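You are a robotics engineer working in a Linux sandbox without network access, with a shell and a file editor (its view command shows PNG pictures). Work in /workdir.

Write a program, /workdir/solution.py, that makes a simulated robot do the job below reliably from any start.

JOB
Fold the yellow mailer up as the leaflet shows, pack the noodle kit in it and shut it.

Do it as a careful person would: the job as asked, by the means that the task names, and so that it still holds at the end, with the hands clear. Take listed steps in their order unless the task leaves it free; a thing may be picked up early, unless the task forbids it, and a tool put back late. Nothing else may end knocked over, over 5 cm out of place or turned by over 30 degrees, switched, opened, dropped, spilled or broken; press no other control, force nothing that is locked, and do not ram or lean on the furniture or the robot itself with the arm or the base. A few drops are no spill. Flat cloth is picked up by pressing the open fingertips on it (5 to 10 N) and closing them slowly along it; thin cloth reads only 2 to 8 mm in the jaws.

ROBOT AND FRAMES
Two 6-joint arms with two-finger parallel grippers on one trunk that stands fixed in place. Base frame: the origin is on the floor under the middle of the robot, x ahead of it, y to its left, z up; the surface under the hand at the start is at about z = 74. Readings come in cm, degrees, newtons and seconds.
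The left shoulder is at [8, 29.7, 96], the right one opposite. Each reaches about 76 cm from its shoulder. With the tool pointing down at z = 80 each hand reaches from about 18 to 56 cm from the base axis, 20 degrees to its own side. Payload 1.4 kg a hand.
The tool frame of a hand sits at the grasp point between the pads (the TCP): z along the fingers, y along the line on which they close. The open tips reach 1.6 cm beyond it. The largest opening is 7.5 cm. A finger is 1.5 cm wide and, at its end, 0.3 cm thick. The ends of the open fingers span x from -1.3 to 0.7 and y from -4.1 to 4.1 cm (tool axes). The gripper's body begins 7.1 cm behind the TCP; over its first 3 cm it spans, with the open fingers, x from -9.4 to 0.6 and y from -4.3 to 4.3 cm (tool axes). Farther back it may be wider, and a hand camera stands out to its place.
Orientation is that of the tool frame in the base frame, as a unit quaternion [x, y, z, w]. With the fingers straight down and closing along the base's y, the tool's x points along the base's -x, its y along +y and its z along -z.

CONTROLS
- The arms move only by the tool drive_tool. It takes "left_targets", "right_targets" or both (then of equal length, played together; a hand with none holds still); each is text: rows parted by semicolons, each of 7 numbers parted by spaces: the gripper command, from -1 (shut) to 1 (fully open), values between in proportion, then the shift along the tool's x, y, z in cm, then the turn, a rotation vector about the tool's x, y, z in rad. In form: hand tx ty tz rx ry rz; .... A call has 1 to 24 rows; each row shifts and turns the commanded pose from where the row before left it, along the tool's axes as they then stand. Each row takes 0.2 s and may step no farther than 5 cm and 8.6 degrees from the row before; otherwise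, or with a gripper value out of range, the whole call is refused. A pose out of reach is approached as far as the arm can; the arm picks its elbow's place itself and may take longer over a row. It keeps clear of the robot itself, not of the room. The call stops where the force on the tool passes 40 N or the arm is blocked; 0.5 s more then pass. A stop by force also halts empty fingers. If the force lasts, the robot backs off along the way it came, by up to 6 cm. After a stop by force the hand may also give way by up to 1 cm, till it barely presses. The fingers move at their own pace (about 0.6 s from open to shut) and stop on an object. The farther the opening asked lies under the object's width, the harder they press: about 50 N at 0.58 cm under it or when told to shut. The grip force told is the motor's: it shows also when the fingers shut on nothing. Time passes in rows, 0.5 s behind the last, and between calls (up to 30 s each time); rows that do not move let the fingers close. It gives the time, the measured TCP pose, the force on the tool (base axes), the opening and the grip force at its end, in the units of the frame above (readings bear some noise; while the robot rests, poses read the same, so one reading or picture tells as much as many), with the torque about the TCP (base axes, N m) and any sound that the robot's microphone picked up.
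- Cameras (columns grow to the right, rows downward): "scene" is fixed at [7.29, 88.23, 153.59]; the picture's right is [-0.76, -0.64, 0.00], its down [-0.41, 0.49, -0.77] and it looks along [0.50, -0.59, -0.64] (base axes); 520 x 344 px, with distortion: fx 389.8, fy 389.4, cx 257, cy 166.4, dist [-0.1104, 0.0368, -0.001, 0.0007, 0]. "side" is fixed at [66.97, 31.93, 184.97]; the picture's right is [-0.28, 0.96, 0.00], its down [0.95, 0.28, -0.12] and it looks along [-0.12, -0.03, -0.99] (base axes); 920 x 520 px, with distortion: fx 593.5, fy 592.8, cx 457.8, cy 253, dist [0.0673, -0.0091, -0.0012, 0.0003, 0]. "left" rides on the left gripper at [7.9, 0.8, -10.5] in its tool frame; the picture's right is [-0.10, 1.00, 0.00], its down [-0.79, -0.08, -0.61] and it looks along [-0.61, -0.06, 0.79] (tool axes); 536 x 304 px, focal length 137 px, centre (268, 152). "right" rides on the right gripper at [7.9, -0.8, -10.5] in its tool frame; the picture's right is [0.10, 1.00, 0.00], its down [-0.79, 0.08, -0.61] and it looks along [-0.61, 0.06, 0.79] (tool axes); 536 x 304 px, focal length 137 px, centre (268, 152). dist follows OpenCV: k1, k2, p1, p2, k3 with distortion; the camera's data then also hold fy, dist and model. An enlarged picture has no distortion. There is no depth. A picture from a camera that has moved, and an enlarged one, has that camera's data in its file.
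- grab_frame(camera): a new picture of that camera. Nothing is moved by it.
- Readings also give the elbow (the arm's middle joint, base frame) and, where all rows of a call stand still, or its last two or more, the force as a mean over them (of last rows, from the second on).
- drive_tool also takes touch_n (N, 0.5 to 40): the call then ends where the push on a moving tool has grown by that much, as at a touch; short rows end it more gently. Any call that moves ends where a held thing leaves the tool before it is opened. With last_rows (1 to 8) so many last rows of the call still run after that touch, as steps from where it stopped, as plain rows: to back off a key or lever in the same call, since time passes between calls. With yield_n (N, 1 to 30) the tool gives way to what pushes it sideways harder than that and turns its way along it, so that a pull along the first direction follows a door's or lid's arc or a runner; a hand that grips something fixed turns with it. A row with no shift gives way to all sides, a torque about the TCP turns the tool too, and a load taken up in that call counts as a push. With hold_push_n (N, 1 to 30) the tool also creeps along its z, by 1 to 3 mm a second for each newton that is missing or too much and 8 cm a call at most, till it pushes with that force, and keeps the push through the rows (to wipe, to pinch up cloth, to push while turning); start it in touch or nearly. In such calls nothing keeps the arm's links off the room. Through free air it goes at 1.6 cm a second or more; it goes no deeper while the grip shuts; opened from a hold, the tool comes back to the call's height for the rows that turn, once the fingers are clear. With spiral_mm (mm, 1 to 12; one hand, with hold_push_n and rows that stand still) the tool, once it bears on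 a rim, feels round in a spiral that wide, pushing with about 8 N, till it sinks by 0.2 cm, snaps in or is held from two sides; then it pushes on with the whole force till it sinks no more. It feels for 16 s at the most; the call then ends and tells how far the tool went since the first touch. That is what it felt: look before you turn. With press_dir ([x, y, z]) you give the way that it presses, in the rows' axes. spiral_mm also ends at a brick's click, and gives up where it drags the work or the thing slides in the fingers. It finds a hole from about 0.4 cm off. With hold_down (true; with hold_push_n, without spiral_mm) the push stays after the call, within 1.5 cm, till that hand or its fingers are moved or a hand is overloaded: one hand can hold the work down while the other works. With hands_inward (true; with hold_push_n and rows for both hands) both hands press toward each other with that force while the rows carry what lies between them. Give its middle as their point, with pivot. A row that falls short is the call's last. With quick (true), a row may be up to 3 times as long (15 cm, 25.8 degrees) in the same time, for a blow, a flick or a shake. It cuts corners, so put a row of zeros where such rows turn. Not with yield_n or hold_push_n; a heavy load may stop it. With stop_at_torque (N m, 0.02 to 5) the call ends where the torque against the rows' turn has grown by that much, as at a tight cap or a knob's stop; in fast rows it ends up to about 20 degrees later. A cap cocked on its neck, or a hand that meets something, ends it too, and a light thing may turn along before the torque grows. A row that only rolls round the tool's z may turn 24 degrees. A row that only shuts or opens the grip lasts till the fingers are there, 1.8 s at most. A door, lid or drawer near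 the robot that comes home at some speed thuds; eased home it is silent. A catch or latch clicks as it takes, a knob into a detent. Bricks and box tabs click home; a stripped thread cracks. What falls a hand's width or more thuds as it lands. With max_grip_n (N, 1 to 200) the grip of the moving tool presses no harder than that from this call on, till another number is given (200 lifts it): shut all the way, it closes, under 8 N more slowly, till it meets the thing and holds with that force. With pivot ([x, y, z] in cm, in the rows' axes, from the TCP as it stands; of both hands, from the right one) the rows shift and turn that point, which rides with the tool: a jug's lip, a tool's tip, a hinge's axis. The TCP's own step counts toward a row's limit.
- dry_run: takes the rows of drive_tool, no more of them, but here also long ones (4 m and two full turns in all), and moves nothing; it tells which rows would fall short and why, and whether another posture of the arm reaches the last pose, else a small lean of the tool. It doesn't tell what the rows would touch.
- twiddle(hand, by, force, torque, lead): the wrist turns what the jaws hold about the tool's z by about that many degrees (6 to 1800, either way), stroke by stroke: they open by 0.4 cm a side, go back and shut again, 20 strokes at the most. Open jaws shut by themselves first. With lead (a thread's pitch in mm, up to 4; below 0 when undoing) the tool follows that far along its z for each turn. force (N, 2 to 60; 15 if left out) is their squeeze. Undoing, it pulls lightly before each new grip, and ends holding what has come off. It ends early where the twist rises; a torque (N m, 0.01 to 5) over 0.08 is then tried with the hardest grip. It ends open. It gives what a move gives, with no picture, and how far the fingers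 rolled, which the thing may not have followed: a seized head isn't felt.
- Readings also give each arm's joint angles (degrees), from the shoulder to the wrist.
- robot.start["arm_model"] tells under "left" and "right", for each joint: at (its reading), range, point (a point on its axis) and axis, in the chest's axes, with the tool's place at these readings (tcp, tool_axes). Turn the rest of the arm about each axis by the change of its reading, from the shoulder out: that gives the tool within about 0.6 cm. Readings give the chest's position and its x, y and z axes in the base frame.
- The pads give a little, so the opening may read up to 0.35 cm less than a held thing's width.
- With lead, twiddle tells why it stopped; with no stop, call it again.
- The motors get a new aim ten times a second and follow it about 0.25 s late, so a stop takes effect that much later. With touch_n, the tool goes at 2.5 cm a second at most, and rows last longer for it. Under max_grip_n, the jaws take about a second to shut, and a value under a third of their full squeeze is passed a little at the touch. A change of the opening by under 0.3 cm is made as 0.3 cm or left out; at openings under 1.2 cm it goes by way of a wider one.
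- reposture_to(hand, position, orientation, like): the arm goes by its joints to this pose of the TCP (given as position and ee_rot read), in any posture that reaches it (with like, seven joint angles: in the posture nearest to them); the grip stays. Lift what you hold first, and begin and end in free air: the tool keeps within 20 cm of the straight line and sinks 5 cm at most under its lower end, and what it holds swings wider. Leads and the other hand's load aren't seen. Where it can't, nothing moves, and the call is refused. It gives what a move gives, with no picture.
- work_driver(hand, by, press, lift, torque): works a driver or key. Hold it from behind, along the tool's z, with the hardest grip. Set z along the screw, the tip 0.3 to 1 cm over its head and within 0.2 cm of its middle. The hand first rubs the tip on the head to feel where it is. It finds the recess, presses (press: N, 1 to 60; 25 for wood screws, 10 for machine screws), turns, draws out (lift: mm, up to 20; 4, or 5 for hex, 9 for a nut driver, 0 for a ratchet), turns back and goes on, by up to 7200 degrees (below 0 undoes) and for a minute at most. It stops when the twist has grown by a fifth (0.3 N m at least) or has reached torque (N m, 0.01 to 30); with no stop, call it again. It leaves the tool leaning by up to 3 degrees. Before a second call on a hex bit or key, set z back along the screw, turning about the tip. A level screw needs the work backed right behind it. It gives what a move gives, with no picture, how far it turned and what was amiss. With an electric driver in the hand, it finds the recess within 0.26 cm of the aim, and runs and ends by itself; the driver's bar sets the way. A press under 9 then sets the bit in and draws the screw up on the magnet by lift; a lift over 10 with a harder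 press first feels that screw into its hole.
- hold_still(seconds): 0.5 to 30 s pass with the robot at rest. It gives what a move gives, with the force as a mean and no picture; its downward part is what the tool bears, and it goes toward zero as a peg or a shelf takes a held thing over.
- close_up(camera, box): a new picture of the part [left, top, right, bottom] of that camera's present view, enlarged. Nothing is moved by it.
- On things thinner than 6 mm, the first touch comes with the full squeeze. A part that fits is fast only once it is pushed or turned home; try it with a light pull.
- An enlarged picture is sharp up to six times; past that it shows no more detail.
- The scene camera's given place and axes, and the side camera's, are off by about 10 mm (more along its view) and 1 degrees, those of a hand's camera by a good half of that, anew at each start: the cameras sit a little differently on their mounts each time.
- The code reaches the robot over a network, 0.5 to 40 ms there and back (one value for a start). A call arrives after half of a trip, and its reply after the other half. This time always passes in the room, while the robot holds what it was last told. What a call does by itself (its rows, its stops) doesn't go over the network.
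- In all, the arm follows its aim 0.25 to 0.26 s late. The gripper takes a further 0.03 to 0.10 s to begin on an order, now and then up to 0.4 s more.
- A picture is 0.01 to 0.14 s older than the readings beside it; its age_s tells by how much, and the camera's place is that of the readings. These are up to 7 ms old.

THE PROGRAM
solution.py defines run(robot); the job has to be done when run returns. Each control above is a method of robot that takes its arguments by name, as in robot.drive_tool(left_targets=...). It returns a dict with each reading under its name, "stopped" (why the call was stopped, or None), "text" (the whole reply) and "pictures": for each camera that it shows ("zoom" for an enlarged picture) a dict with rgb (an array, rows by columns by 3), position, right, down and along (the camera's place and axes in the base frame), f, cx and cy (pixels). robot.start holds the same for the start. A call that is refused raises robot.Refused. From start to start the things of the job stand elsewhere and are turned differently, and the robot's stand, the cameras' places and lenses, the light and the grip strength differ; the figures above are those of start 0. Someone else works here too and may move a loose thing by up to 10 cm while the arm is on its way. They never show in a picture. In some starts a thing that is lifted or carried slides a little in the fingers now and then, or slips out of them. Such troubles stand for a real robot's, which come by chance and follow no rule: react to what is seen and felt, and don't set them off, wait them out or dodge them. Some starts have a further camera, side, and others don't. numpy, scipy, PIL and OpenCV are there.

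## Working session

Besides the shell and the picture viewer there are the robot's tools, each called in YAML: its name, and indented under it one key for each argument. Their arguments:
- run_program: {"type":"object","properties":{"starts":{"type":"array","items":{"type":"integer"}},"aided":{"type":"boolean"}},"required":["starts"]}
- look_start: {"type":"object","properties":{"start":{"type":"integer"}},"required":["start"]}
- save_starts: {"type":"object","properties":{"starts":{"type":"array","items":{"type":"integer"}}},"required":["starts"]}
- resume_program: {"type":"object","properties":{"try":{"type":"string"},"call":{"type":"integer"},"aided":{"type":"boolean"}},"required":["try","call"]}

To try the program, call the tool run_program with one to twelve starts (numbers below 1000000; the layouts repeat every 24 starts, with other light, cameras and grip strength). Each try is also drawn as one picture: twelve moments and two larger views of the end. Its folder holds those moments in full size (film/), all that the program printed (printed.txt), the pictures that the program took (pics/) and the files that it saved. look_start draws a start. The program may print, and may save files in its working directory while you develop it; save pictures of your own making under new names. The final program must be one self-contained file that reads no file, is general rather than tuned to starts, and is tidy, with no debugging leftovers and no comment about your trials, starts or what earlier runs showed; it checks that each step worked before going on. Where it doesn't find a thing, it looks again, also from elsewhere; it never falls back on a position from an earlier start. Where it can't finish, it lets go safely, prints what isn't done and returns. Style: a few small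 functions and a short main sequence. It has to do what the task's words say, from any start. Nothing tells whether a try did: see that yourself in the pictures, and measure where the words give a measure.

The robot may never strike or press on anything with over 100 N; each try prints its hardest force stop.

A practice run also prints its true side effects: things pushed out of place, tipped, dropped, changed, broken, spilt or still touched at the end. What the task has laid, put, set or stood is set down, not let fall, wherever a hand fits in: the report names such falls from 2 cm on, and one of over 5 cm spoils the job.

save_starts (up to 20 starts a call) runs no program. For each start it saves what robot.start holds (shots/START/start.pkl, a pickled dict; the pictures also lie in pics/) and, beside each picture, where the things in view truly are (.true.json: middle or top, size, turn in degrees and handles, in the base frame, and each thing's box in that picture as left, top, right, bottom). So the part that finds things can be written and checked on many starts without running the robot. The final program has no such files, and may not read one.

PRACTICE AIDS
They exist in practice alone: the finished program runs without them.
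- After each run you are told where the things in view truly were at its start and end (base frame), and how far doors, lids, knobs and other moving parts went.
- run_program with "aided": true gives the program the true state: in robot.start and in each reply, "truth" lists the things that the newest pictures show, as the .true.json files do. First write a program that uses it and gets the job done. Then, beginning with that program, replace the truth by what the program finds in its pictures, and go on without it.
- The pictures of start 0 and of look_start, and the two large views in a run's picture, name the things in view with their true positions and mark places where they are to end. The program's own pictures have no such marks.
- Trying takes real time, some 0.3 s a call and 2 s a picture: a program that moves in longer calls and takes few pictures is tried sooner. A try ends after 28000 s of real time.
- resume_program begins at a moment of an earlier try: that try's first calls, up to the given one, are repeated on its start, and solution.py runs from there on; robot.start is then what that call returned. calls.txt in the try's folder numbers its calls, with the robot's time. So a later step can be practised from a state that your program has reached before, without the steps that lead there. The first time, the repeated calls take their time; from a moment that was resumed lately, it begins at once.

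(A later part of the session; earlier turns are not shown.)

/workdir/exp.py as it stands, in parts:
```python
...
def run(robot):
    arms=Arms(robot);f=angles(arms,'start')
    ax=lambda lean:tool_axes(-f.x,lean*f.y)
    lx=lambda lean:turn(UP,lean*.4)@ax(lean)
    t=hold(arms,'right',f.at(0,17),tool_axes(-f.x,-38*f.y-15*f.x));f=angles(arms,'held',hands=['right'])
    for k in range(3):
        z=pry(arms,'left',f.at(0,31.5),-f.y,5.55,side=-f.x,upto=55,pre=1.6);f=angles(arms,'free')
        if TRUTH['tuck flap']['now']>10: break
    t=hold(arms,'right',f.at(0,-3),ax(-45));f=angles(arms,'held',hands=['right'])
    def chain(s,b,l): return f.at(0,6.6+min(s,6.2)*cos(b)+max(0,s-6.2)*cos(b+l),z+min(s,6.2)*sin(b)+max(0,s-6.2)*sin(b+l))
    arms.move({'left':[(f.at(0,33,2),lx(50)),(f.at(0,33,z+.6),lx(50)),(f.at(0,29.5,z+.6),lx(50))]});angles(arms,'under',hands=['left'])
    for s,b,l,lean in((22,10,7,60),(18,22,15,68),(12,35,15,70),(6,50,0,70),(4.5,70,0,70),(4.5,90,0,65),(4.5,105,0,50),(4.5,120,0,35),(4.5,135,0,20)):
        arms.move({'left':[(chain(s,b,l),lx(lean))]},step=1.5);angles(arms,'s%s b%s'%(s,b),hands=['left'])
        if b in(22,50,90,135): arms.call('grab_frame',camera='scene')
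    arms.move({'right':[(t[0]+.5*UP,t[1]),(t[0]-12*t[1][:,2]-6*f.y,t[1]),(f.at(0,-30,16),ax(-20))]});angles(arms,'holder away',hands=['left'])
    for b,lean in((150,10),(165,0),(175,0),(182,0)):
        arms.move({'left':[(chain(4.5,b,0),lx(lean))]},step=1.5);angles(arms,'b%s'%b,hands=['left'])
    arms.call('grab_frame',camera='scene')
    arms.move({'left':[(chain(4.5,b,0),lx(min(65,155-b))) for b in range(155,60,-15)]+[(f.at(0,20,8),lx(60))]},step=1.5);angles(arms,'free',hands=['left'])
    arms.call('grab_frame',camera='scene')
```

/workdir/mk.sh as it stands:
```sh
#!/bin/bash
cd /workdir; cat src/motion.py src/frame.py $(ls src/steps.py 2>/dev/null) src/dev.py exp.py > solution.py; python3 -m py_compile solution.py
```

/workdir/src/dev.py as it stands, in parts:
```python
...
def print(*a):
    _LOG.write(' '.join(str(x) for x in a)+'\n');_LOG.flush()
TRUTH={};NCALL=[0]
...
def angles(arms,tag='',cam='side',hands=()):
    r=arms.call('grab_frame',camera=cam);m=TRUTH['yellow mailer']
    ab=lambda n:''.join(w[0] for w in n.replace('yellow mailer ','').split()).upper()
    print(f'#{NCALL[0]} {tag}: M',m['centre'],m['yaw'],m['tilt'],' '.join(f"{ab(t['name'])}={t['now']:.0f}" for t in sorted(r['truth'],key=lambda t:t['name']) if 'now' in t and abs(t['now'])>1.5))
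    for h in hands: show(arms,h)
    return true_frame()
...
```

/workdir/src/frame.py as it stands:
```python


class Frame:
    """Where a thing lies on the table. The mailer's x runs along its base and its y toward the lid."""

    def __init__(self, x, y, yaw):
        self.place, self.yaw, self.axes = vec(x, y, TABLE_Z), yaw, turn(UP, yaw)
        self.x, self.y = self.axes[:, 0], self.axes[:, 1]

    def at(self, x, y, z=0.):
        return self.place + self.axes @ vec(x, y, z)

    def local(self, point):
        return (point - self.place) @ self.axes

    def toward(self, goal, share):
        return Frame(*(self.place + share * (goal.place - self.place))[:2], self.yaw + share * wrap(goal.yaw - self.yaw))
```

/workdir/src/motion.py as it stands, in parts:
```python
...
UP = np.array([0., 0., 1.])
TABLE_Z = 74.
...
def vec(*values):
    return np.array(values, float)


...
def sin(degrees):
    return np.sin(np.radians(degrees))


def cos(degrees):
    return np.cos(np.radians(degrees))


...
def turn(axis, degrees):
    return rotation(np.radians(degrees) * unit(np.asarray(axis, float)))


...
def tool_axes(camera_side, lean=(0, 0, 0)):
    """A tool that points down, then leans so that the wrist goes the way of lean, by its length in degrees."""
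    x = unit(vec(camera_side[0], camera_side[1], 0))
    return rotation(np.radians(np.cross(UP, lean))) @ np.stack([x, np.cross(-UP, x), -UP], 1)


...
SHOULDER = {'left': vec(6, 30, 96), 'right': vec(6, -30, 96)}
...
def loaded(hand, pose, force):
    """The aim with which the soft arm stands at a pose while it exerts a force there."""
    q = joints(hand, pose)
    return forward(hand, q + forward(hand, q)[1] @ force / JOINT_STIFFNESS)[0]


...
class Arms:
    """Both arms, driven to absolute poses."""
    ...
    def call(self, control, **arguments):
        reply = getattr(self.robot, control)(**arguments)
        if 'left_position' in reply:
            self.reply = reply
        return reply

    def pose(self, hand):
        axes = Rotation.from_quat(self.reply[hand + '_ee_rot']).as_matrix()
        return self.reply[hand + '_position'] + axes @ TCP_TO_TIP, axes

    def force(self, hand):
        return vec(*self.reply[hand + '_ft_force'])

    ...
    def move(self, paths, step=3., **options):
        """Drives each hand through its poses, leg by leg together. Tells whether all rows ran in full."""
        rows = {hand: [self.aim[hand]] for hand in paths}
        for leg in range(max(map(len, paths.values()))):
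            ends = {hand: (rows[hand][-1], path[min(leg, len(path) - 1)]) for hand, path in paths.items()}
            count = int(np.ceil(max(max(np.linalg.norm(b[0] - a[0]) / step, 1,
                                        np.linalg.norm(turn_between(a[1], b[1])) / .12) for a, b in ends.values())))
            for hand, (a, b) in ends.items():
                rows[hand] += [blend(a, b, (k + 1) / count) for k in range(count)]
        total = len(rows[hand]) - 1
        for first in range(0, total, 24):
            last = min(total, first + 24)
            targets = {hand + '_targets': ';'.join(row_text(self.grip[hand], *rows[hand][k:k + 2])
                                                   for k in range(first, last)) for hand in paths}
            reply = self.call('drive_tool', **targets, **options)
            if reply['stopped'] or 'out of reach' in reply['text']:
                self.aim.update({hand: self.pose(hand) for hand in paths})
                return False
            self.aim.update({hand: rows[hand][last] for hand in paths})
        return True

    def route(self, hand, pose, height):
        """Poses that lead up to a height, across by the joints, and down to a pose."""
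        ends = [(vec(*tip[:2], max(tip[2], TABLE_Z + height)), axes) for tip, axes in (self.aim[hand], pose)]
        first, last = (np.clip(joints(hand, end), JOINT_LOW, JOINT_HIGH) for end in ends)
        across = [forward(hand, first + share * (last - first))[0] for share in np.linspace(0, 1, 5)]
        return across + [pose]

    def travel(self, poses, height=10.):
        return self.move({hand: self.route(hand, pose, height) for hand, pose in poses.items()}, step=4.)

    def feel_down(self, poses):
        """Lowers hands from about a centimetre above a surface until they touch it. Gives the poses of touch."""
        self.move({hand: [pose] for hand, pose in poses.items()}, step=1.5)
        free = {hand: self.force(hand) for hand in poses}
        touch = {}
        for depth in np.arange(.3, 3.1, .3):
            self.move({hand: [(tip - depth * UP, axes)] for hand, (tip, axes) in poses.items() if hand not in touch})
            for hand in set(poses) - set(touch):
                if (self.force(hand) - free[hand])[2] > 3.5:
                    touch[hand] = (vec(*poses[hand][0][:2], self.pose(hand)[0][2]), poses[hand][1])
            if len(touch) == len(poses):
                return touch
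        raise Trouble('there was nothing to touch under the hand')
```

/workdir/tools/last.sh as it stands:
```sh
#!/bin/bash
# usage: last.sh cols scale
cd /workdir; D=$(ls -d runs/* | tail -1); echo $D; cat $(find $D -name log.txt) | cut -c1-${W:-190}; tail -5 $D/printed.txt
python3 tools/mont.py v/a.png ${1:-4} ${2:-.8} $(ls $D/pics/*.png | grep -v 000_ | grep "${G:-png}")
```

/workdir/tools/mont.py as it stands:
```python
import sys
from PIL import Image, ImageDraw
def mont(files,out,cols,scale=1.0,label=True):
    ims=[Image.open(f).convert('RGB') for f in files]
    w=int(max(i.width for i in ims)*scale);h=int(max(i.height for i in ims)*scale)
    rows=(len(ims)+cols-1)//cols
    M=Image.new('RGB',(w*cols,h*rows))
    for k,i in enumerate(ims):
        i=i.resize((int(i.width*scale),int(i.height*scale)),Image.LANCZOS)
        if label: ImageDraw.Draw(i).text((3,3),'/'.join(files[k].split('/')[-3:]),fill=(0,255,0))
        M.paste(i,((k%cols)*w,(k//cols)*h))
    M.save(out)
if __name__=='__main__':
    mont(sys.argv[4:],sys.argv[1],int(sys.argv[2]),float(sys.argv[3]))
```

View /workdir/v/a.png

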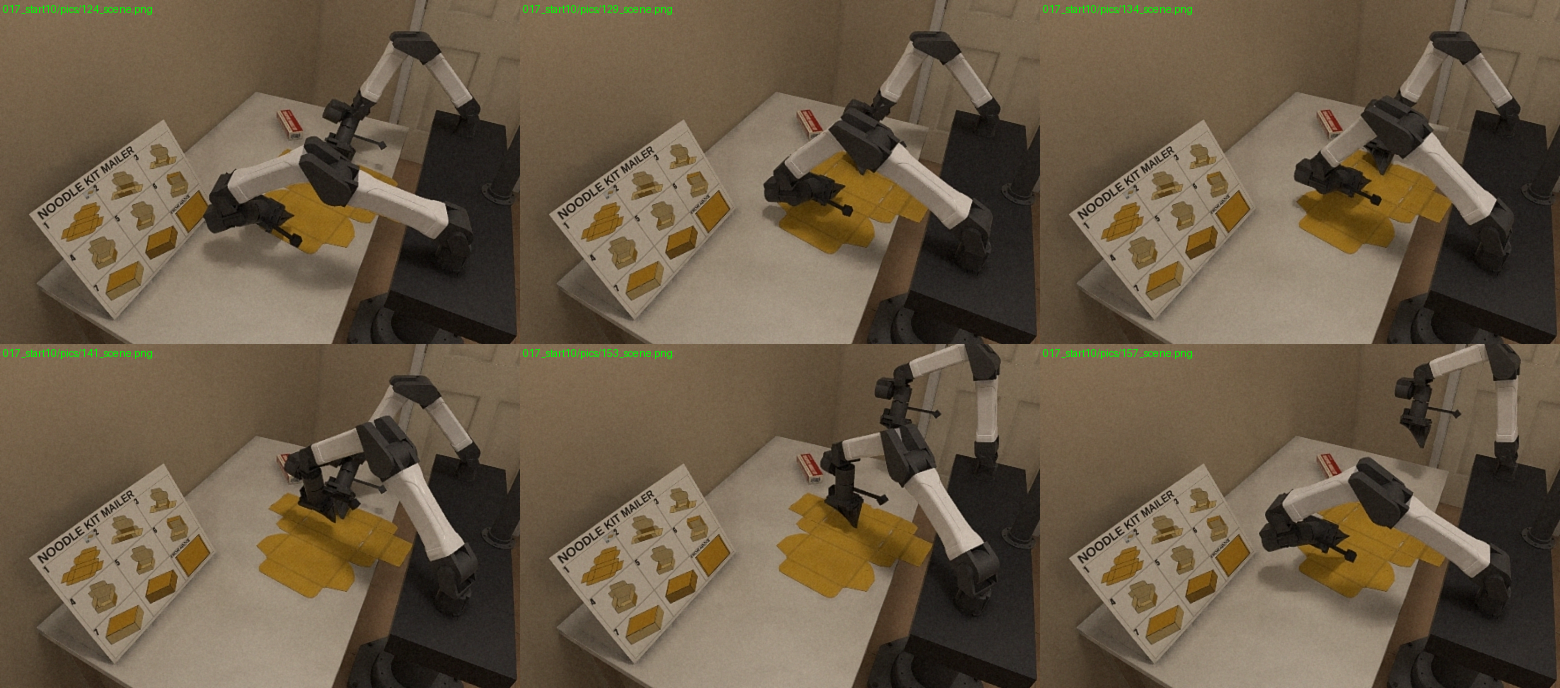

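```bash
cd /workdir && python3 - <<'E'
s=open('/workdir/src/motion.py').read()
s=s.replace("""                self.aim.update({hand: self.pose(hand) for hand in paths})
                return False
""","""                for hand in paths:
                    self.aim_afresh(hand, reply['stopped'])
                return False
""").replace("""    def route(self""","""    def aim_afresh(self, hand, stopped):
        \"\"\"Makes the aim known again after a call that ended early.\"\"\"
        self.aim[hand] = self.pose(hand)
        if not stopped:
            try:
                self.call('reposture_to', hand=hand, position=list(self.reply[hand + '_position']),
                          orientation=list(self.reply[hand + '_ee_rot']))
            except self.robot.Refused:
                pass

    def route(self""").replace("""    def feel_down(""","""    def park(self, *hands, height=12.):
        self.travel({hand: (SHOULDER[hand] + vec(24, 0, TABLE_Z - 96 + 16), tool_axes((-1, 0))) for hand in hands}, height)

    def feel_down(""")
open('/workdir/src/motion.py','w').write(s)
s=open('/workdir/exp.py').read()
s=s.replace("    lx=lambda lean:turn(UP,lean*.4)@ax(lean)\n","    lx=lambda lean:turn(UP,lean*.25)@ax(lean);arms.park('left')\n")
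open('/workdir/exp.py','w').write(s)
E
./mk.sh
```

```text
(no output)
```

resume_program:
  try: "runs/016_start10"
  call: 52
  aided: true

```text
start 10: the program ran to its end; ended at 134 s after 93 calls; force stops 0; side effects: none; picture: runs/019_start10/film.png
truly, at the start (base frame, cm): yellow mailer middle [37.1, 2.7, 74.1], turned -106.0 degrees; noodle kit middle [67.0, -23.2, 75.9], turned 130.0 degrees; yellow mailer inside top [37.5, 2.6, 74.2], turned -106.0 degrees; yellow mailer right inner wall middle [31.6, -16.9, 74.1], turned to 0.0 degrees (shut 90.0, open 0.0); yellow mailer right wall top middle [32.5, -13.7, 74.1], turned to 0.0 degrees (shut 90.0, open 0.0); yellow mailer right back ear middle [42.7, -12.7, 74.1], turned to 0.0 degrees (shut 90.0, open 0.0); yellow mailer right outer wall middle [33.4, -10.5, 74.1], turned to 0.0 degrees (shut 90.0, open 0.0); yellow mailer left front ear middle [31.5, 18.1, 74.1], turned to -0.0 degrees (shut 90.0, open 0.0); yellow mailer front wall middle [27.8, 5.3, 74.1], turned to 0.0 degrees (shut 90.0, open 0.0); yellow mailer left outer wall middle [40.8, 15.9, 74.1], turned to 0.0 degrees (shut 90.0, open 0.0); yellow mailer left wall top middle [41.7, 19.1, 74.1], turned to 0.0 degrees (shut 90.0, open 0.0); yellow mailer right lid wing middle [52.6, -14.3, 74.1], turned to 0.0 degrees (shut 90.0, open 0.0); yellow mailer left inner wall middle [42.6, 22.3, 74.1], turned to 0.0 degrees (shut 90.0, open 0.0); yellow mailer right front ear middle [24.3, -7.5, 74.1], turned to -0.0 degrees (shut 90.0, open 0.0); yellow mailer left back ear middle [49.9, 12.9, 74.1], turned to 0.0 degrees (shut 90.0, open 0.0); yellow mailer back wall middle [46.4, 0.1, 74.1], turned to -0.0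 degrees (shut 90.0, open 0.0)
truly, at the end (base frame, cm): yellow mailer middle [39.2, -1.1, 74.1], turned -10.0 degrees; noodle kit middle [67.0, -23.2, 75.9], turned 130.0 degrees; yellow mailer inside top [39.2, -0.7, 74.2], turned -10.0 degrees; yellow mailer lid middle [42.5, 17.9, 74.1], turned to -0.3 degrees (shut 90.0, open 0.0); yellow mailer tuck flap middle [44.1, 27.1, 74.1], turned to 0.8 degrees (shut 90.0, open 0.0); yellow mailer back wall middle [40.8, 8.5, 74.1], turned to 0.2 degrees (shut 90.0, open 0.0); yellow mailer right lid wing middle [54.5, 16.1, 74.1], turned to 0.5 degrees (shut 90.0, open 0.0); yellow mailer left lid wing middle [30.6, 20.2, 74.1], turned to 0.4 degrees (shut 90.0, open 0.0); yellow mailer right back ear middle [53.9, 6.0, 74.1], turned to 0.3 degrees (shut 90.0, open 0.0); yellow mailer left back ear middle [27.7, 10.6, 74.1], turned to 0.3 degrees (shut 90.0, open 0.0); yellow mailer right outer wall middle [52.7, -3.4, 74.1], turned to 0.1 degrees (shut 90.0, open 0.0); yellow mailer front wall middle [37.5, -10.6, 74.1], turned to 0.2 degrees (shut 90.0, open 0.0); yellow mailer left outer wall middle [25.7, 1.3, 74.1], turned to 0.0 degrees (shut 90.0, open 0.0); yellow mailer right wall top middle [56.0, -4.0, 74.1], turned to -0.0 degrees (shut 90.0, open 0.0); yellow mailer left wall top middle [22.4, 1.8, 74.1], turned to 0.3 degrees (shut 90.0, open 0.0); yellow mailer left front ear middle [24.4, -8.2, 74.1], turned to 0.1 degrees (shut 90.0, open 0.0)
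truly, parts that move: yellow mailer right inner wall turns from 90 (shut) to 0 (open) degrees: 0 at the start, 0 to 0 on the way, 0 at the end; yellow mailer right wall top turns from 90 (shut) to 0 (open) degrees: 0 at the start, 0 to 0 on the way, -0 at the end; yellow mailer right back ear turns from 90 (shut) to 0 (open) degrees: 0 at the start, 0 to 0.3 on the way, 0.3 at the end; yellow mailer right outer wall turns from 90 (shut) to 0 (open) degrees: 0 at the start, 0 to 0.1 on the way, 0.1 at the end; yellow mailer left front ear turns from 90 (shut) to 0 (open) degrees: -0 at the start, -0 to 0.1 on the way, 0.1 at the end; yellow mailer front wall turns from 90 (shut) to 0 (open) degrees: 0 at the start, 0 to 0.2 on the way, 0.2 at the end; yellow mailer left outer wall turns from 90 (shut) to 0 (open) degrees: 0 at the start, -0.1 to 0 on the way, 0 at the end; yellow mailer left wall top turns from 90 (shut) to 0 (open) degrees: 0 at the start, 0 to 0.4 on the way, 0.3 at the end
```

```bash
cd /workdir && G=scene tools/last.sh 3 1
```

```text
runs/019_start10
#1 start: M [39.8, 0.1, 74.1] -10.0 0 
#9 held: M [40.4, 1.1, 74.1] -10.0 0 
       r tip [-0.42 16.36  1.17] aim [-2.06 11.66 -3.29] F [ 2.96  5.09 11.4 ] w 0.0
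      pre l tip [ 0.22 31.24 -0.13] aim [ 0.1  29.92 -0.32] F [1.19 4.17 0.5 ] w 0.0
#20 pried: M [40.3, 1.0, 74.1] -11.0 0 
       l tip [-0.45 27.89  4.22] aim [-0.4  27.65  4.28] F [ 0.33 -0.14 -0.5 ] w 0.0
#22 free: M [40.3, 1.0, 74.1] -11.0 0 
      pre l tip [ 0.04 31.26 -0.13] aim [ 0.   29.9  -0.31] F [0.   4.18 0.6 ] w 0.0
#33 pried: M [40.3, 1.0, 74.1] -11.0 0 TF=2
       l tip [ 0.02 27.82  4.21] aim [ 0.   27.53  4.28] F [ 1.31  0.05 -0.6 ] w 0.0
#35 free: M [40.3, 1.0, 74.1] -11.0 0 TF=2
      pre l tip [ 0.02 31.27 -0.06] aim [ 0.   29.9  -0.23] F [ 0.34  5.57 -0.8 ] w 0.0
#45 pried: M [40.3, 1.0, 74.1] -11.0 0 TF=2
       l tip [-0.09 27.82  4.27] aim [ 0.   27.53  4.36] F [ 1.41 -0.44 -0.6 ] w 0.0
#47 free: M [40.3, 1.0, 74.1] -11.0 0 TF=2
#54 held: M [39.2, -0.7, 74.1] -10.0 0 TF=2
       r tip [ 0.68 -1.09  0.55] aim [ 0.14 -3.72 -2.38] F [ 0.75  2.06 13.7 ] w 0.0
#56 under: M [39.2, -1.1, 74.1] -10.0 0 
       l tip [-0.1  30.18  0.33] aim [-0.07 29.89  0.42] F [0.09 1.23 2.1 ] w 0.0
#58 s22 b10: M [39.2, -1.1, 74.1] -10.0 0 
       l tip [-0.1  28.23  5.37] aim [-0.07 28.21  5.51] F [ 1.47  0.87 -0.6 ] w 0.0
#60 s18 b22: M [39.2, -1.1, 74.1] -10.0 0 
       l tip [-0.08 22.22  9.22] aim [-0.07 22.17  9.24] F [ 1.05  0.39 -0.1 ] w 0.0
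#63 s12 b35: M [39.2, -1.1, 74.1] -10.0 0 
       l tip [-0.07 15.94  7.8 ] aim [-0.07 15.8   7.82] F [ 1.16  0.92 -0.5 ] w 0.0
#65 s6 b50: M [39.2, -1.1, 74.1] -10.0 0 
       l tip [ 0.05 10.95  4.68] aim [-0.07 10.85  4.41] F [0.26 0.25 1.  ] w 0.0
#68 s4.5 b70: M [39.2, -1.1, 74.1] -10.0 0 
       l tip [0.05 8.48 4.17] aim [-0.07  8.53  4.05] F [0.92 0.57 0.6 ] w 0.0
#70 s4.5 b90: M [39.2, -1.1, 74.1] -10.0 0 
       l tip [-0.22  6.94  4.31] aim [-0.07  6.99  4.32] F [ 0.96 -0.24 -0.5 ] w 0.0
#73 s4.5 b105: M [39.2, -1.1, 74.1] -10.0 0 
       l tip [-0.27  5.67  4.09] aim [-0.07  5.83  4.16] F [-1.16 -0.31 -1.7 ] w 0.0
#75 s4.5 b120: M [39.2, -1.1, 74.1] -10.0 0 
       l tip [-0.04  4.62  3.75] aim [-0.07  4.74  3.71] F [-1.31 -0.03  0.9 ] w 0.0
#77 s4.5 b135: M [39.2, -1.1, 74.1] -10.0 0 
       l tip [-0.08  3.74  3.16] aim [-0.07  3.81  3.  ] F [-1.66  0.21 -0.5 ] w 0.0
#80 holder away: M [39.2, -1.1, 74.1] -10.0 0 
       l tip [-0.06  3.72  3.16] aim [-0.07  3.81  3.  ] F [-0.12  0.69  0.4 ] w 0.0
#82 b150: M [39.2, -1.1, 74.1] -10.0 0 
       l tip [-0.12  2.92  2.16] aim [-0.07  3.1   2.07] F [-1.33  1.19  0.9 ] w 0.0
#84 b165: M [39.2, -1.1, 74.1] -10.0 0 
       l tip [-0.08  2.56  1.14] aim [-0.07  2.65  0.98] F [-1.38  2.09  0.  ] w 0.0
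#86 b175: M [39.2, -1.1, 74.1] -10.0 0 
       l tip [-0.12  2.5   0.28] aim [-0.07  2.51  0.21] F [-2.61  0.96  1.2 ] w 0.0
#88 b182: M [39.2, -1.1, 74.1] -10.0 0 
       l tip [-0.08  2.47  0.16] aim [-0.07  2.5  -0.34] F [-1.03  1.24  6.6 ] w 0.0
#92 free: M [39.2, -1.1, 74.1] -10.0 0 
       l tip [-0.01 20.36  8.13] aim [-0.07 20.39  8.  ] F [-0.19 -0.64 -0.4 ] w 0.0
```

View /workdir/v/a.png

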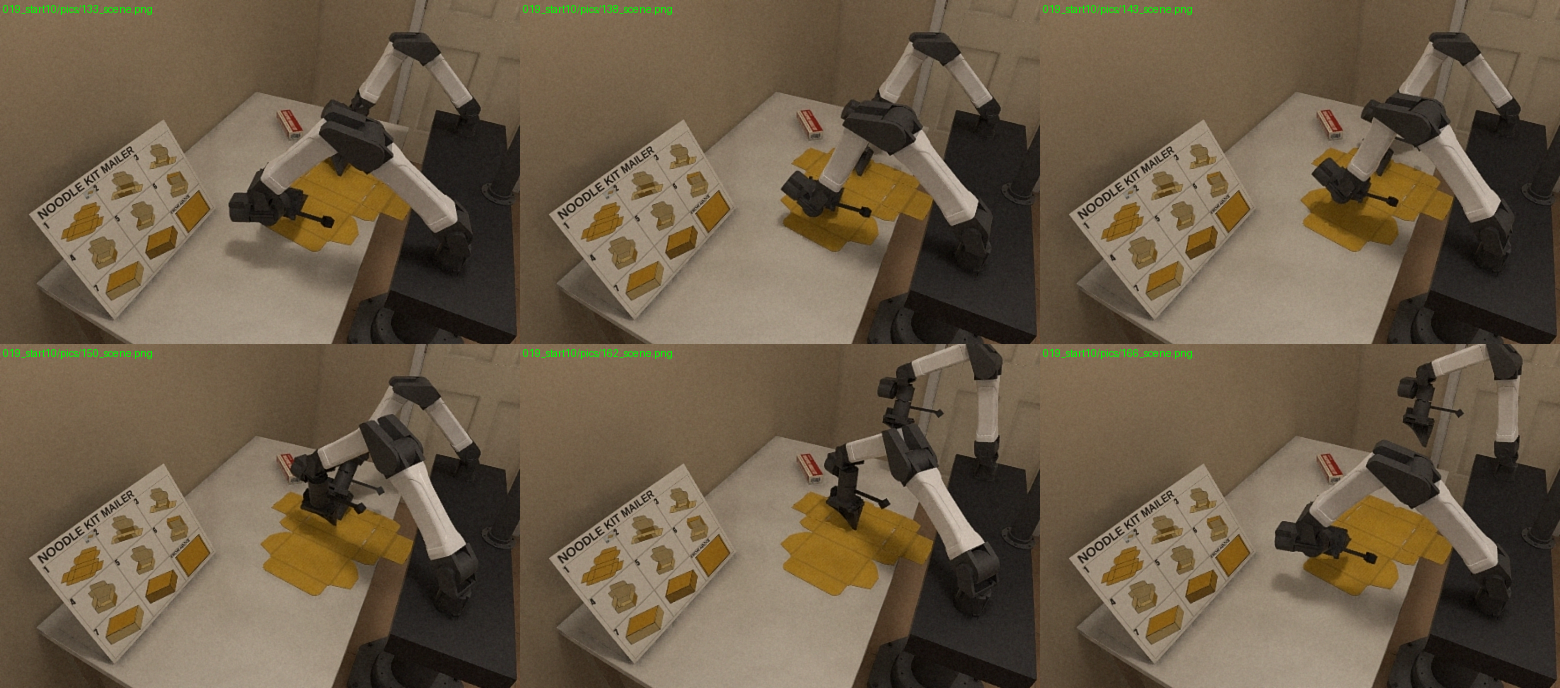

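```bash
cd /workdir && cat > exp.py <<'E'
def hold(arms,hand,tip,axes,N=15):
    arms.grip[hand]=-1
    arms.travel({hand:(tip+2*UP,axes)})
    t=arms.feel_down({hand:(tip+UP,axes)})[hand]
    arms.move({hand:[loaded(hand,t,-N*UP)]},step=1)
    return t
def run(robot):
    arms=Arms(robot);f=angles(arms,'start');arms.park('right')
    hold(arms,'left',f.at(0,3),tool_axes(-f.x,20*f.y),22);f=angles(arms,'held',hands=['left'])
    hand='right';inward=f.y;r=6.2
    for opened,lean,pre in((0,8,2),(0,0,2),(1,-4,2),(0,0,3),(1,-4,3)):
        print('opened',opened,'lean',lean,'pre',pre)
        axes=tool_axes(-f.x,lean*inward);arms.grip[hand]=1 if opened else -1
        edge=f.at(3,-12.82)+(3.75*axes[:,1] if opened else -.2*inward)
        out=edge-1.4*inward
        arms.travel({hand:(out+2*UP,axes)},4)
        z=arms.feel_down({hand:(out+UP,axes)})[hand][0][2]-out[2]
        arms.move({hand:[(out+z*UP,axes),(edge+pre*inward+(z-.05)*UP,axes)]},step=.7)
        box=[190,128,262,176] if opened else [238,128,310,176]
        for a in(0,6,12,18,26):
            arms.move({hand:[(edge+(pre+r*(1-cos(a)))*inward+(z+r*sin(a))*UP,axes)]},step=.4)
            arms.call('close_up',camera=hand,box=box)
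            print('   a',a,'FW',TRUTH['front wall']['now'],'tip',f.local(arms.pose(hand)[0]),'F',f.axes.T@arms.force(hand),TRUTH['yellow mailer']['centre'])
        arms.move({hand:[(edge-2*inward+2*UP,axes)]});f=angles(arms,'free')
        if TRUTH['front wall']['now']>1:
            ax=tool_axes(-f.x);arms.grip[hand]=-1
            arms.move({hand:[(f.at(3,-15,5),ax),(f.at(3,-11.5,4),ax),(f.at(3,-11.5,-.2),ax),(f.at(3,-11.5,4),ax)]});f=angles(arms,'flattened')
E
./mk.sh
```

```text
(no output)
```

resume_program:
  try: "runs/016_start10"
  call: 52
  aided: true

```text
start 10: the program ran to its end; ended at 133 s after 115 calls; force stops 0; side effects: kit is still touched; picture: runs/020_start10/film.png
truly, at the start (base frame, cm): yellow mailer middle [37.1, 2.7, 74.1], turned -106.0 degrees; noodle kit middle [67.0, -23.2, 75.9], turned 130.0 degrees; yellow mailer inside top [37.5, 2.6, 74.2], turned -106.0 degrees; yellow mailer right inner wall middle [31.6, -16.9, 74.1], turned to 0.0 degrees (shut 90.0, open 0.0); yellow mailer right wall top middle [32.5, -13.7, 74.1], turned to 0.0 degrees (shut 90.0, open 0.0); yellow mailer right back ear middle [42.7, -12.7, 74.1], turned to 0.0 degrees (shut 90.0, open 0.0); yellow mailer right outer wall middle [33.4, -10.5, 74.1], turned to 0.0 degrees (shut 90.0, open 0.0); yellow mailer left front ear middle [31.5, 18.1, 74.1], turned to -0.0 degrees (shut 90.0, open 0.0); yellow mailer front wall middle [27.8, 5.3, 74.1], turned to 0.0 degrees (shut 90.0, open 0.0); yellow mailer left outer wall middle [40.8, 15.9, 74.1], turned to 0.0 degrees (shut 90.0, open 0.0); yellow mailer left wall top middle [41.7, 19.1, 74.1], turned to 0.0 degrees (shut 90.0, open 0.0); yellow mailer right lid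 wing middle [52.6, -14.3, 74.1], turned to 0.0 degrees (shut 90.0, open 0.0); yellow mailer left inner wall middle [42.6, 22.3, 74.1], turned to 0.0 degrees (shut 90.0, open 0.0); yellow mailer right front ear middle [24.3, -7.5, 74.1], turned to -0.0 degrees (shut 90.0, open 0.0); yellow mailer left back ear middle [49.9, 12.9, 74.1], turned to 0.0 degrees (shut 90.0, open 0.0); yellow mailer back wall middle [46.4, 0.1, 74.1], turned to -0.0 degrees (shut 90.0, open 0.0)
truly, at the end (base frame, cm): yellow mailer middle [39.8, 0.1, 74.1], turned -10.0 degrees; noodle kit middle [67.0, -23.2, 75.9], turned 130.0 degrees; yellow mailer inside top [39.9, 0.5, 74.2], turned -10.0 degrees; yellow mailer back wall middle [41.5, 9.7, 74.1], turned to 0.0 degrees (shut 90.0, open 0.0); yellow mailer front wall middle [38.1, -9.4, 74.1], turned to -0.0 degrees (shut 90.0, open 0.0); yellow mailer right front ear middle [51.2, -11.7, 74.1], turned to 0.2 degrees (shut 90.0, open 0.0); yellow mailer right back ear middle [54.6, 7.1, 74.1], turned to 0.3 degrees (shut 90.0, open 0.0); yellow mailer left back ear middle [28.4, 11.9, 74.1], turned to 0.3 degrees (shut 90.0, open 0.0); yellow mailer right outer wall middle [53.3, -2.3, 74.1], turned to 0.0 degrees (shut 90.0, open 0.0); yellow mailer lid middle [43.2, 19.1, 74.1], turned to -0.0 degrees (shut 90.0, open 0.0); yellow mailer left outer wall middle [26.3, 2.6, 74.1], turned to 0.0 degrees (shut 90.0, open 0.0); yellow mailer left front ear middle [25.0, -6.9, 74.1], turned to 0.1 degrees (shut 90.0, open 0.0); yellow mailer right wall top middle [56.5, -2.9, 74.1], turned to -0.0 degrees (shut 90.0, open 0.0); yellow mailer left wall top middle [23.0, 3.2, 74.1], turned to 0.4 degrees (shut 90.0, open 0.0); yellow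 mailer right lid wing middle [55.2, 17.2, 74.1], turned to 0.4 degrees (shut 90.0, open 0.0); yellow mailer left lid wing middle [31.4, 21.5, 74.1], turned to 0.4 degrees (shut 90.0, open 0.0)
truly, parts that move: yellow mailer right inner wall turns from 90 (shut) to 0 (open) degrees: 0 at the start, 0 to 0 on the way, -0 at the end; yellow mailer right wall top turns from 90 (shut) to 0 (open) degrees: 0 at the start, 0 to 0 on the way, -0 at the end; yellow mailer right back ear turns from 90 (shut) to 0 (open) degrees: 0 at the start, 0 to 0.3 on the way, 0.3 at the end; yellow mailer right outer wall turns from 90 (shut) to 0 (open) degrees: 0 at the start, 0 to 0 on the way, 0 at the end; yellow mailer left front ear turns from 90 (shut) to 0 (open) degrees: -0 at the start, -0 to 0.1 on the way, 0.1 at the end; yellow mailer front wall turns from 90 (shut) to 0 (open) degrees: 0 at the start, 0 to 13.5 on the way, -0 at the end; yellow mailer left outer wall turns from 90 (shut) to 0 (open) degrees: 0 at the start, 0 to 0 on the way, 0 at the end; yellow mailer left wall top turns from 90 (shut) to 0 (open) degrees: 0 at the start, 0 to 0.4 on the way, 0.4 at the end
```

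```bash
cd /workdir && G=zoom tools/last.sh 5 .65
```

```text
runs/020_start10
#1 start: M [39.8, 0.1, 74.1] -10.0 0 
#10 held: M [39.8, 0.1, 74.1] -10.0 0 
       l tip [-0.34  3.33 -0.02] aim [-0.55  5.43 -2.37] F [ 3.12  0.14 28.  ] w 0.0
opened 0 lean 8 pre 2
   a 0 FW -0.0 tip [  2.69 -11.93   0.03] F [-0.5  -2.32  0.9 ] [39.8, 0.1, 74.1]
   a 6 FW -0.0 tip [  2.98 -11.46   0.31] F [-0.91  0.55 -0.6 ] [39.8, 0.1, 74.1]
   a 12 FW -0.0 tip [  3.19 -11.15   1.05] F [-0.6  -0.61 -0.1 ] [39.8, 0.1, 74.1]
   a 18 FW -0.0 tip [  3.12 -11.     1.68] F [-0.42 -0.48 -0.3 ] [39.8, 0.1, 74.1]
   a 26 FW -0.0 tip [  3.2  -10.69   2.5 ] F [ 0.95  0.37 -0.5 ] [39.8, 0.1, 74.1]
#31 free: M [39.8, 0.1, 74.1] -10.0 0 
opened 0 lean 0 pre 2
   a 0 FW 0.2 tip [  3.23 -11.98  -0.03] F [-0.52 -3.95  0.5 ] [39.8, 0.1, 74.1]
   a 6 FW 2.1 tip [  3.25 -11.95   0.28] F [ 1.14 -2.44 -1.1 ] [39.8, 0.1, 74.1]
   a 12 FW 0.6 tip [  3.1  -11.3    1.02] F [ 0.05 -0.3  -1.2 ] [39.8, 0.1, 74.1]
   a 18 FW 0.6 tip [  3.16 -11.12   1.57] F [-0.32  0.65  0.2 ] [39.8, 0.1, 74.1]
   a 26 FW 0.6 tip [  3.18 -10.73   2.48] F [ 0.02 -0.1  -0.4 ] [39.8, 0.1, 74.1]
#52 free: M [39.8, 0.1, 74.1] -10.0 0 
opened 1 lean -4 pre 2
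   a 0 FW -0.0 tip [ 3.12 -7.69  0.24] F [-0.13 -2.15  1.9 ] [39.8, 0.1, 74.1]
   a 6 FW -0.0 tip [ 3.19 -7.4   0.52] F [-0.08 -0.72 -0.3 ] [39.8, 0.1, 74.1]
   a 12 FW -0.0 tip [ 3.21 -7.2   1.18] F [ 0.39  0.07 -0.9 ] [39.8, 0.1, 74.1]
   a 18 FW -0.0 tip [ 3.23 -7.12  1.74] F [-0.01  0.61 -1.2 ] [39.8, 0.1, 74.1]
   a 26 FW -0.0 tip [ 3.22 -6.72  2.65] F [-0.87 -0.25 -1.2 ] [39.8, 0.1, 74.1]
#73 free: M [39.8, 0.1, 74.1] -10.0 0 
opened 0 lean 0 pre 3
   a 0 FW 0.8 tip [  3.14 -11.85   0.01] F [ 0.9  -6.24  0.5 ] [39.8, 0.1, 74.1]
   a 6 FW 3.3 tip [  3.17 -11.81   0.36] F [ 2.8  -3.77 -1.1 ] [39.8, 0.1, 74.1]
   a 12 FW 7.9 tip [  3.16 -11.76   0.88] F [ 1.93 -4.03 -0.5 ] [39.8, 0.1, 74.1]
   a 18 FW 13.5 tip [  3.17 -11.61   1.47] F [ 1.76 -5.38 -1.5 ] [39.8, 0.1, 74.1]
   a 26 FW 0.1 tip [ 3.21 -9.63  2.49] F [0.02 1.02 0.1 ] [39.8, 0.1, 74.1]
#94 free: M [39.8, 0.1, 74.1] -10.0 0 
opened 1 lean -4 pre 3
   a 0 FW -0.0 tip [ 3.15 -6.35  0.23] F [-1.12 -1.11  1.1 ] [39.8, 0.1, 74.1]
   a 6 FW -0.0 tip [ 3.18 -6.2   0.64] F [ 1.32  1.15 -0.2 ] [39.8, 0.1, 74.1]
   a 12 FW -0.0 tip [ 3.12 -6.25  1.19] F [-0.49 -0.7  -0.3 ] [39.8, 0.1, 74.1]
   a 18 FW -0.0 tip [ 3.14 -6.02  1.95] F [ 1.   1.8 -0.4] [39.8, 0.1, 74.1]
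   a 26 FW -0.0 tip [ 3.09 -5.8   2.67] F [ 0.54  0.4  -0.5 ] [39.8, 0.1, 74.1]
#115 free: M [39.8, 0.1, 74.1] -10.0 0 
```

View /workdir/v/a.png

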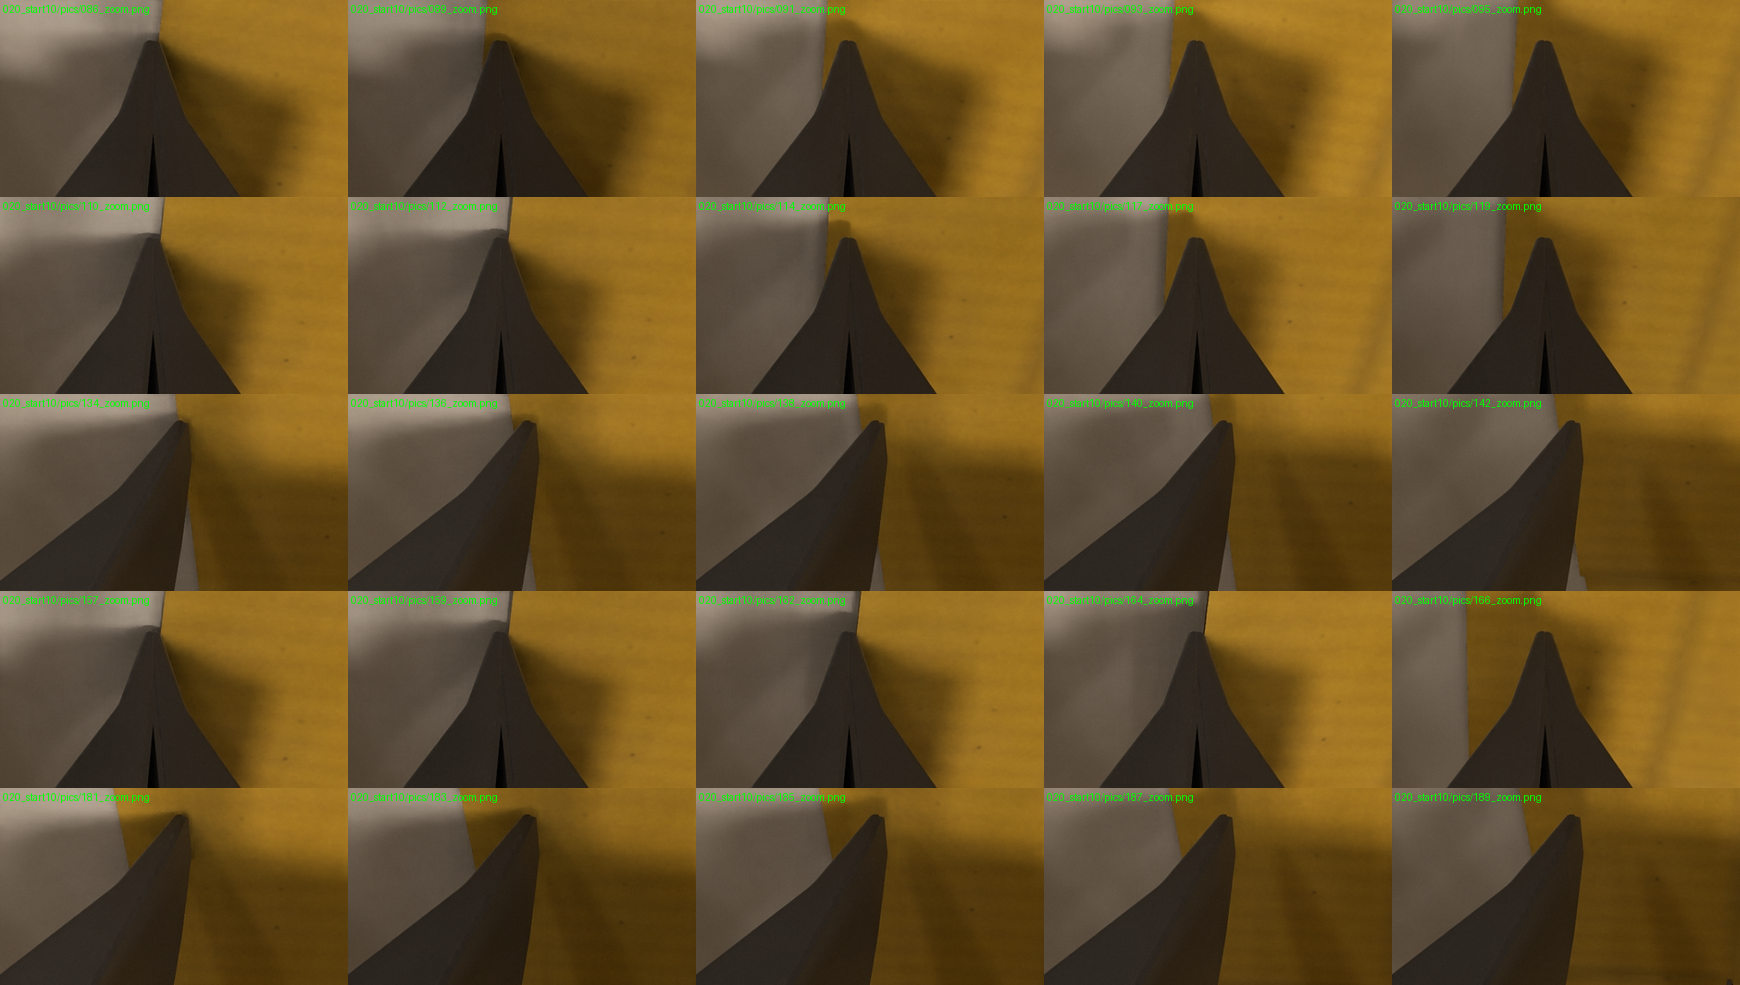

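```bash
cd /workdir && python3 - <<'E'
s=open('/workdir/exp.py').read()
i=s.index('    for opened,lean')
s=s[:i]+'''    for opened,lean,roll,pre,deep in((1,-10,-10,3,.1),(0,0,-15,3,.25),(0,0,0,4.2,.25),(0,0,-15,4.2,.25),(0,0,-25,3,.25)):
        print('opened',opened,'lean',lean,roll,'pre',pre)
        axes=tool_axes(-f.x,lean*inward);rolled=tool_axes(-f.x,roll*inward);arms.grip[hand]=1 if opened else -1
        edge=f.at(3,-12.82)+(3.75*axes[:,1] if opened else -.2*inward)
        out=edge-1.2*inward
        arms.travel({hand:(out+2*UP,axes)},4)
        z=arms.feel_down({hand:(out+UP,axes)})[hand][0][2]-out[2]
        def note(a):
            arms.call('close_up',camera=hand,box=[190,128,262,176] if opened else [238,128,310,176])
            print('   a',a,'FW',TRUTH['front wall']['now'],'tip',f.local(arms.pose(hand)[0]),'F',f.axes.T@arms.force(hand),TRUTH['yellow mailer']['centre'])
        arms.move({hand:[(out+(z-deep)*UP,axes),(edge+pre*inward+(z-deep+(.4 if opened else 0))*UP,axes)]},step=.7);note('pre')
        if roll!=lean: arms.move({hand:[(edge+pre*inward+(z+.3)*UP,rolled)]})
        note('rolled')
        for aa in((6,12),(16,20)):
            arms.move({hand:[(edge+(pre+r*(1-cos(a)))*inward+(z+.4+r*sin(a))*UP,rolled) for a in aa]},step=1);note(aa[-1])
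        arms.move({hand:[(edge-2*inward+1*UP,axes)]});f=angles(arms,'free')
        if TRUTH['front wall']['now']>1:
            ax=tool_axes(-f.x);arms.grip[hand]=-1
            arms.move({hand:[(f.at(3,-15,5),ax),(f.at(3,-11.5,4),ax),(f.at(3,-11.5,-.3),ax),(f.at(3,-11.5,4),ax)]});f=angles(arms,'flattened')
'''
open('/workdir/exp.py','w').write(s)
E
./mk.sh
```

```text
(no output)
```

resume_program:
  try: "runs/016_start10"
  call: 52
  aided: true

```text
start 10: the program ran to its end; ended at 123 s after 95 calls; force stops 0; side effects: kit is still touched; picture: runs/021_start10/film.png
truly, at the start (base frame, cm): yellow mailer middle [37.1, 2.7, 74.1], turned -106.0 degrees; noodle kit middle [67.0, -23.2, 75.9], turned 130.0 degrees; yellow mailer inside top [37.5, 2.6, 74.2], turned -106.0 degrees; yellow mailer right inner wall middle [31.6, -16.9, 74.1], turned to 0.0 degrees (shut 90.0, open 0.0); yellow mailer right wall top middle [32.5, -13.7, 74.1], turned to 0.0 degrees (shut 90.0, open 0.0); yellow mailer right back ear middle [42.7, -12.7, 74.1], turned to 0.0 degrees (shut 90.0, open 0.0); yellow mailer right outer wall middle [33.4, -10.5, 74.1], turned to 0.0 degrees (shut 90.0, open 0.0); yellow mailer left front ear middle [31.5, 18.1, 74.1], turned to -0.0 degrees (shut 90.0, open 0.0); yellow mailer front wall middle [27.8, 5.3, 74.1], turned to 0.0 degrees (shut 90.0, open 0.0); yellow mailer left outer wall middle [40.8, 15.9, 74.1], turned to 0.0 degrees (shut 90.0, open 0.0); yellow mailer left wall top middle [41.7, 19.1, 74.1], turned to 0.0 degrees (shut 90.0, open 0.0); yellow mailer right lid wing middle [52.6, -14.3, 74.1], turned to 0.0 degrees (shut 90.0, open 0.0); yellow mailer left inner wall middle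 [42.6, 22.3, 74.1], turned to 0.0 degrees (shut 90.0, open 0.0); yellow mailer right front ear middle [24.3, -7.5, 74.1], turned to -0.0 degrees (shut 90.0, open 0.0); yellow mailer left back ear middle [49.9, 12.9, 74.1], turned to 0.0 degrees (shut 90.0, open 0.0); yellow mailer back wall middle [46.4, 0.1, 74.1], turned to -0.0 degrees (shut 90.0, open 0.0)
truly, at the end (base frame, cm): yellow mailer middle [39.8, 0.1, 74.1], turned -10.0 degrees; noodle kit middle [67.0, -23.2, 75.9], turned 130.0 degrees; yellow mailer inside top [39.9, 0.5, 74.2], turned -10.0 degrees; yellow mailer back wall middle [41.5, 9.7, 74.1], turned to 0.0 degrees (shut 90.0, open 0.0); yellow mailer front wall middle [38.1, -9.4, 74.1], turned to 0.3 degrees (shut 90.0, open 0.0); yellow mailer right front ear middle [51.2, -11.6, 74.1], turned to 0.2 degrees (shut 90.0, open 0.0); yellow mailer right back ear middle [54.6, 7.2, 74.1], turned to 0.3 degrees (shut 90.0, open 0.0); yellow mailer right outer wall middle [53.3, -2.3, 74.1], turned to 0.0 degrees (shut 90.0, open 0.0); yellow mailer left back ear middle [28.4, 11.9, 74.1], turned to 0.3 degrees (shut 90.0, open 0.0); yellow mailer left outer wall middle [26.3, 2.6, 74.1], turned to 0.0 degrees (shut 90.0, open 0.0); yellow mailer lid middle [43.3, 19.1, 74.1], turned to -0.0 degrees (shut 90.0, open 0.0); yellow mailer right wall top middle [56.6, -2.9, 74.1], turned to -0.0 degrees (shut 90.0, open 0.0); yellow mailer left wall top middle [23.0, 3.2, 74.1], turned to 0.4 degrees (shut 90.0, open 0.0); yellow mailer left front ear middle [25.0, -6.9, 74.1], turned to 0.1 degrees (shut 90.0, open 0.0); yellow mailer right lid wing middle [55.2, 17.2, 74.1], turned to 0.4 degrees (shut 90.0, open 0.0); yellow mailer left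 lid wing middle [31.4, 21.5, 74.1], turned to 0.4 degrees (shut 90.0, open 0.0)
truly, parts that move: yellow mailer right inner wall turns from 90 (shut) to 0 (open) degrees: 0 at the start, 0 to 0 on the way, 0 at the end; yellow mailer right wall top turns from 90 (shut) to 0 (open) degrees: 0 at the start, 0 to 0 on the way, -0 at the end; yellow mailer right back ear turns from 90 (shut) to 0 (open) degrees: 0 at the start, 0 to 0.3 on the way, 0.3 at the end; yellow mailer right outer wall turns from 90 (shut) to 0 (open) degrees: 0 at the start, 0 to 0 on the way, 0 at the end; yellow mailer left front ear turns from 90 (shut) to 0 (open) degrees: -0 at the start, -0 to 0.1 on the way, 0.1 at the end; yellow mailer front wall turns from 90 (shut) to 0 (open) degrees: 0 at the start, 0 to 0.8 on the way, 0.3 at the end; yellow mailer left outer wall turns from 90 (shut) to 0 (open) degrees: 0 at the start, 0 to 0 on the way, 0 at the end; yellow mailer left wall top turns from 90 (shut) to 0 (open) degrees: 0 at the start, 0 to 0.4 on the way, 0.4 at the end
```

```bash
cd /workdir && G=zoom tools/last.sh 4 .55
```

```text
runs/021_start10
#1 start: M [39.8, 0.1, 74.1] -10.0 0 
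#9 held: M [39.8, 0.1, 74.1] -10.0 0 
       l tip [-0.29  3.33  0.01] aim [-0.55  5.43 -2.28] F [ 2.69 -0.85 24.9 ] w 0.0
opened 1 lean -10 -10 pre 3
   a pre FW 0.0 tip [ 3.17 -6.31  0.89] F [-1.09 -1.31  0.2 ] [39.8, 0.1, 74.1]
   a rolled FW 0.0 tip [ 3.17 -6.31  0.89] F [-1.09 -1.31  0.2 ] [39.8, 0.1, 74.1]
   a 12 FW 0.0 tip [ 3.12 -6.3   1.93] F [-0.32 -0.46 -0.6 ] [39.8, 0.1, 74.1]
   a 20 FW 0.0 tip [ 3.18 -6.    2.93] F [ 0.61  0.01 -0.7 ] [39.8, 0.1, 74.1]
#26 free: M [39.8, 0.1, 74.1] -10.0 0 
opened 0 lean 0 -15 pre 3
   a pre FW -0.0 tip [  2.8  -11.85  -0.1 ] F [-1.4  -7.05  1.9 ] [39.8, 0.1, 74.1]
   a rolled FW 0.1 tip [  2.95 -11.96   0.12] F [ 2.68 -4.81  4.4 ] [39.8, 0.1, 74.1]
   a 12 FW -0.0 tip [  2.92 -10.3    1.52] F [-0.16 -0.23 -0.2 ] [39.8, 0.1, 74.1]
   a 20 FW -0.0 tip [ 3.17 -9.88  2.49] F [-0.72  0.08 -0.4 ] [39.8, 0.1, 74.1]
#43 free: M [39.8, 0.1, 74.1] -10.0 0 
opened 0 lean 0 0 pre 4.2
   a pre FW -0.0 tip [  2.79 -11.73  -0.14] F [ 0.68 -9.63  0.  ] [39.8, 0.1, 74.1]
   a rolled FW -0.0 tip [  2.79 -11.73  -0.14] F [ 0.68 -9.63  0.  ] [39.8, 0.1, 74.1]
   a 12 FW -0.0 tip [ 2.83 -9.84  1.38] F [-0.67  0.9  -0.3 ] [39.8, 0.1, 74.1]
   a 20 FW -0.0 tip [ 3.04 -8.71  2.28] F [ 0.94 -0.75 -0.5 ] [39.8, 0.1, 74.1]
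#60 free: M [39.8, 0.1, 74.1] -10.0 0 
opened 0 lean 0 -15 pre 4.2
   a pre FW 0.6 tip [  2.9  -11.7   -0.08] F [ 0.02 -9.34  0.4 ] [39.8, 0.1, 74.1]
   a rolled FW 0.2 tip [  3.02 -11.82   0.03] F [ 3.58 -7.09  7.1 ] [39.8, 0.1, 74.1]
   a 12 FW 0.8 tip [ 2.93 -9.37  1.34] F [-0.67 -0.22 -0.7 ] [39.8, 0.1, 74.1]
   a 20 FW 0.8 tip [ 3.16 -8.59  2.25] F [ 0.1   0.02 -1.4 ] [39.8, 0.1, 74.1]
#77 free: M [39.8, 0.1, 74.1] -10.0 0 
opened 0 lean 0 -25 pre 3
   a pre FW 0.8 tip [  2.76 -11.88  -0.13] F [ 0.01 -6.4   2.3 ] [39.8, 0.1, 74.1]
   a rolled FW 0.8 tip [  2.85 -12.03   0.08] F [  3.67 -11.03  18.5 ] [39.8, 0.1, 74.1]
   a 12 FW 0.3 tip [  2.75 -10.32   1.1 ] F [ 1.15  0.41 -0.3 ] [39.8, 0.1, 74.1]
   a 20 FW 0.3 tip [ 3.19 -9.7   2.21] F [ 0.05 -0.3   0.1 ] [39.8, 0.1, 74.1]
#95 free: M [39.8, 0.1, 74.1] -10.0 0 
```

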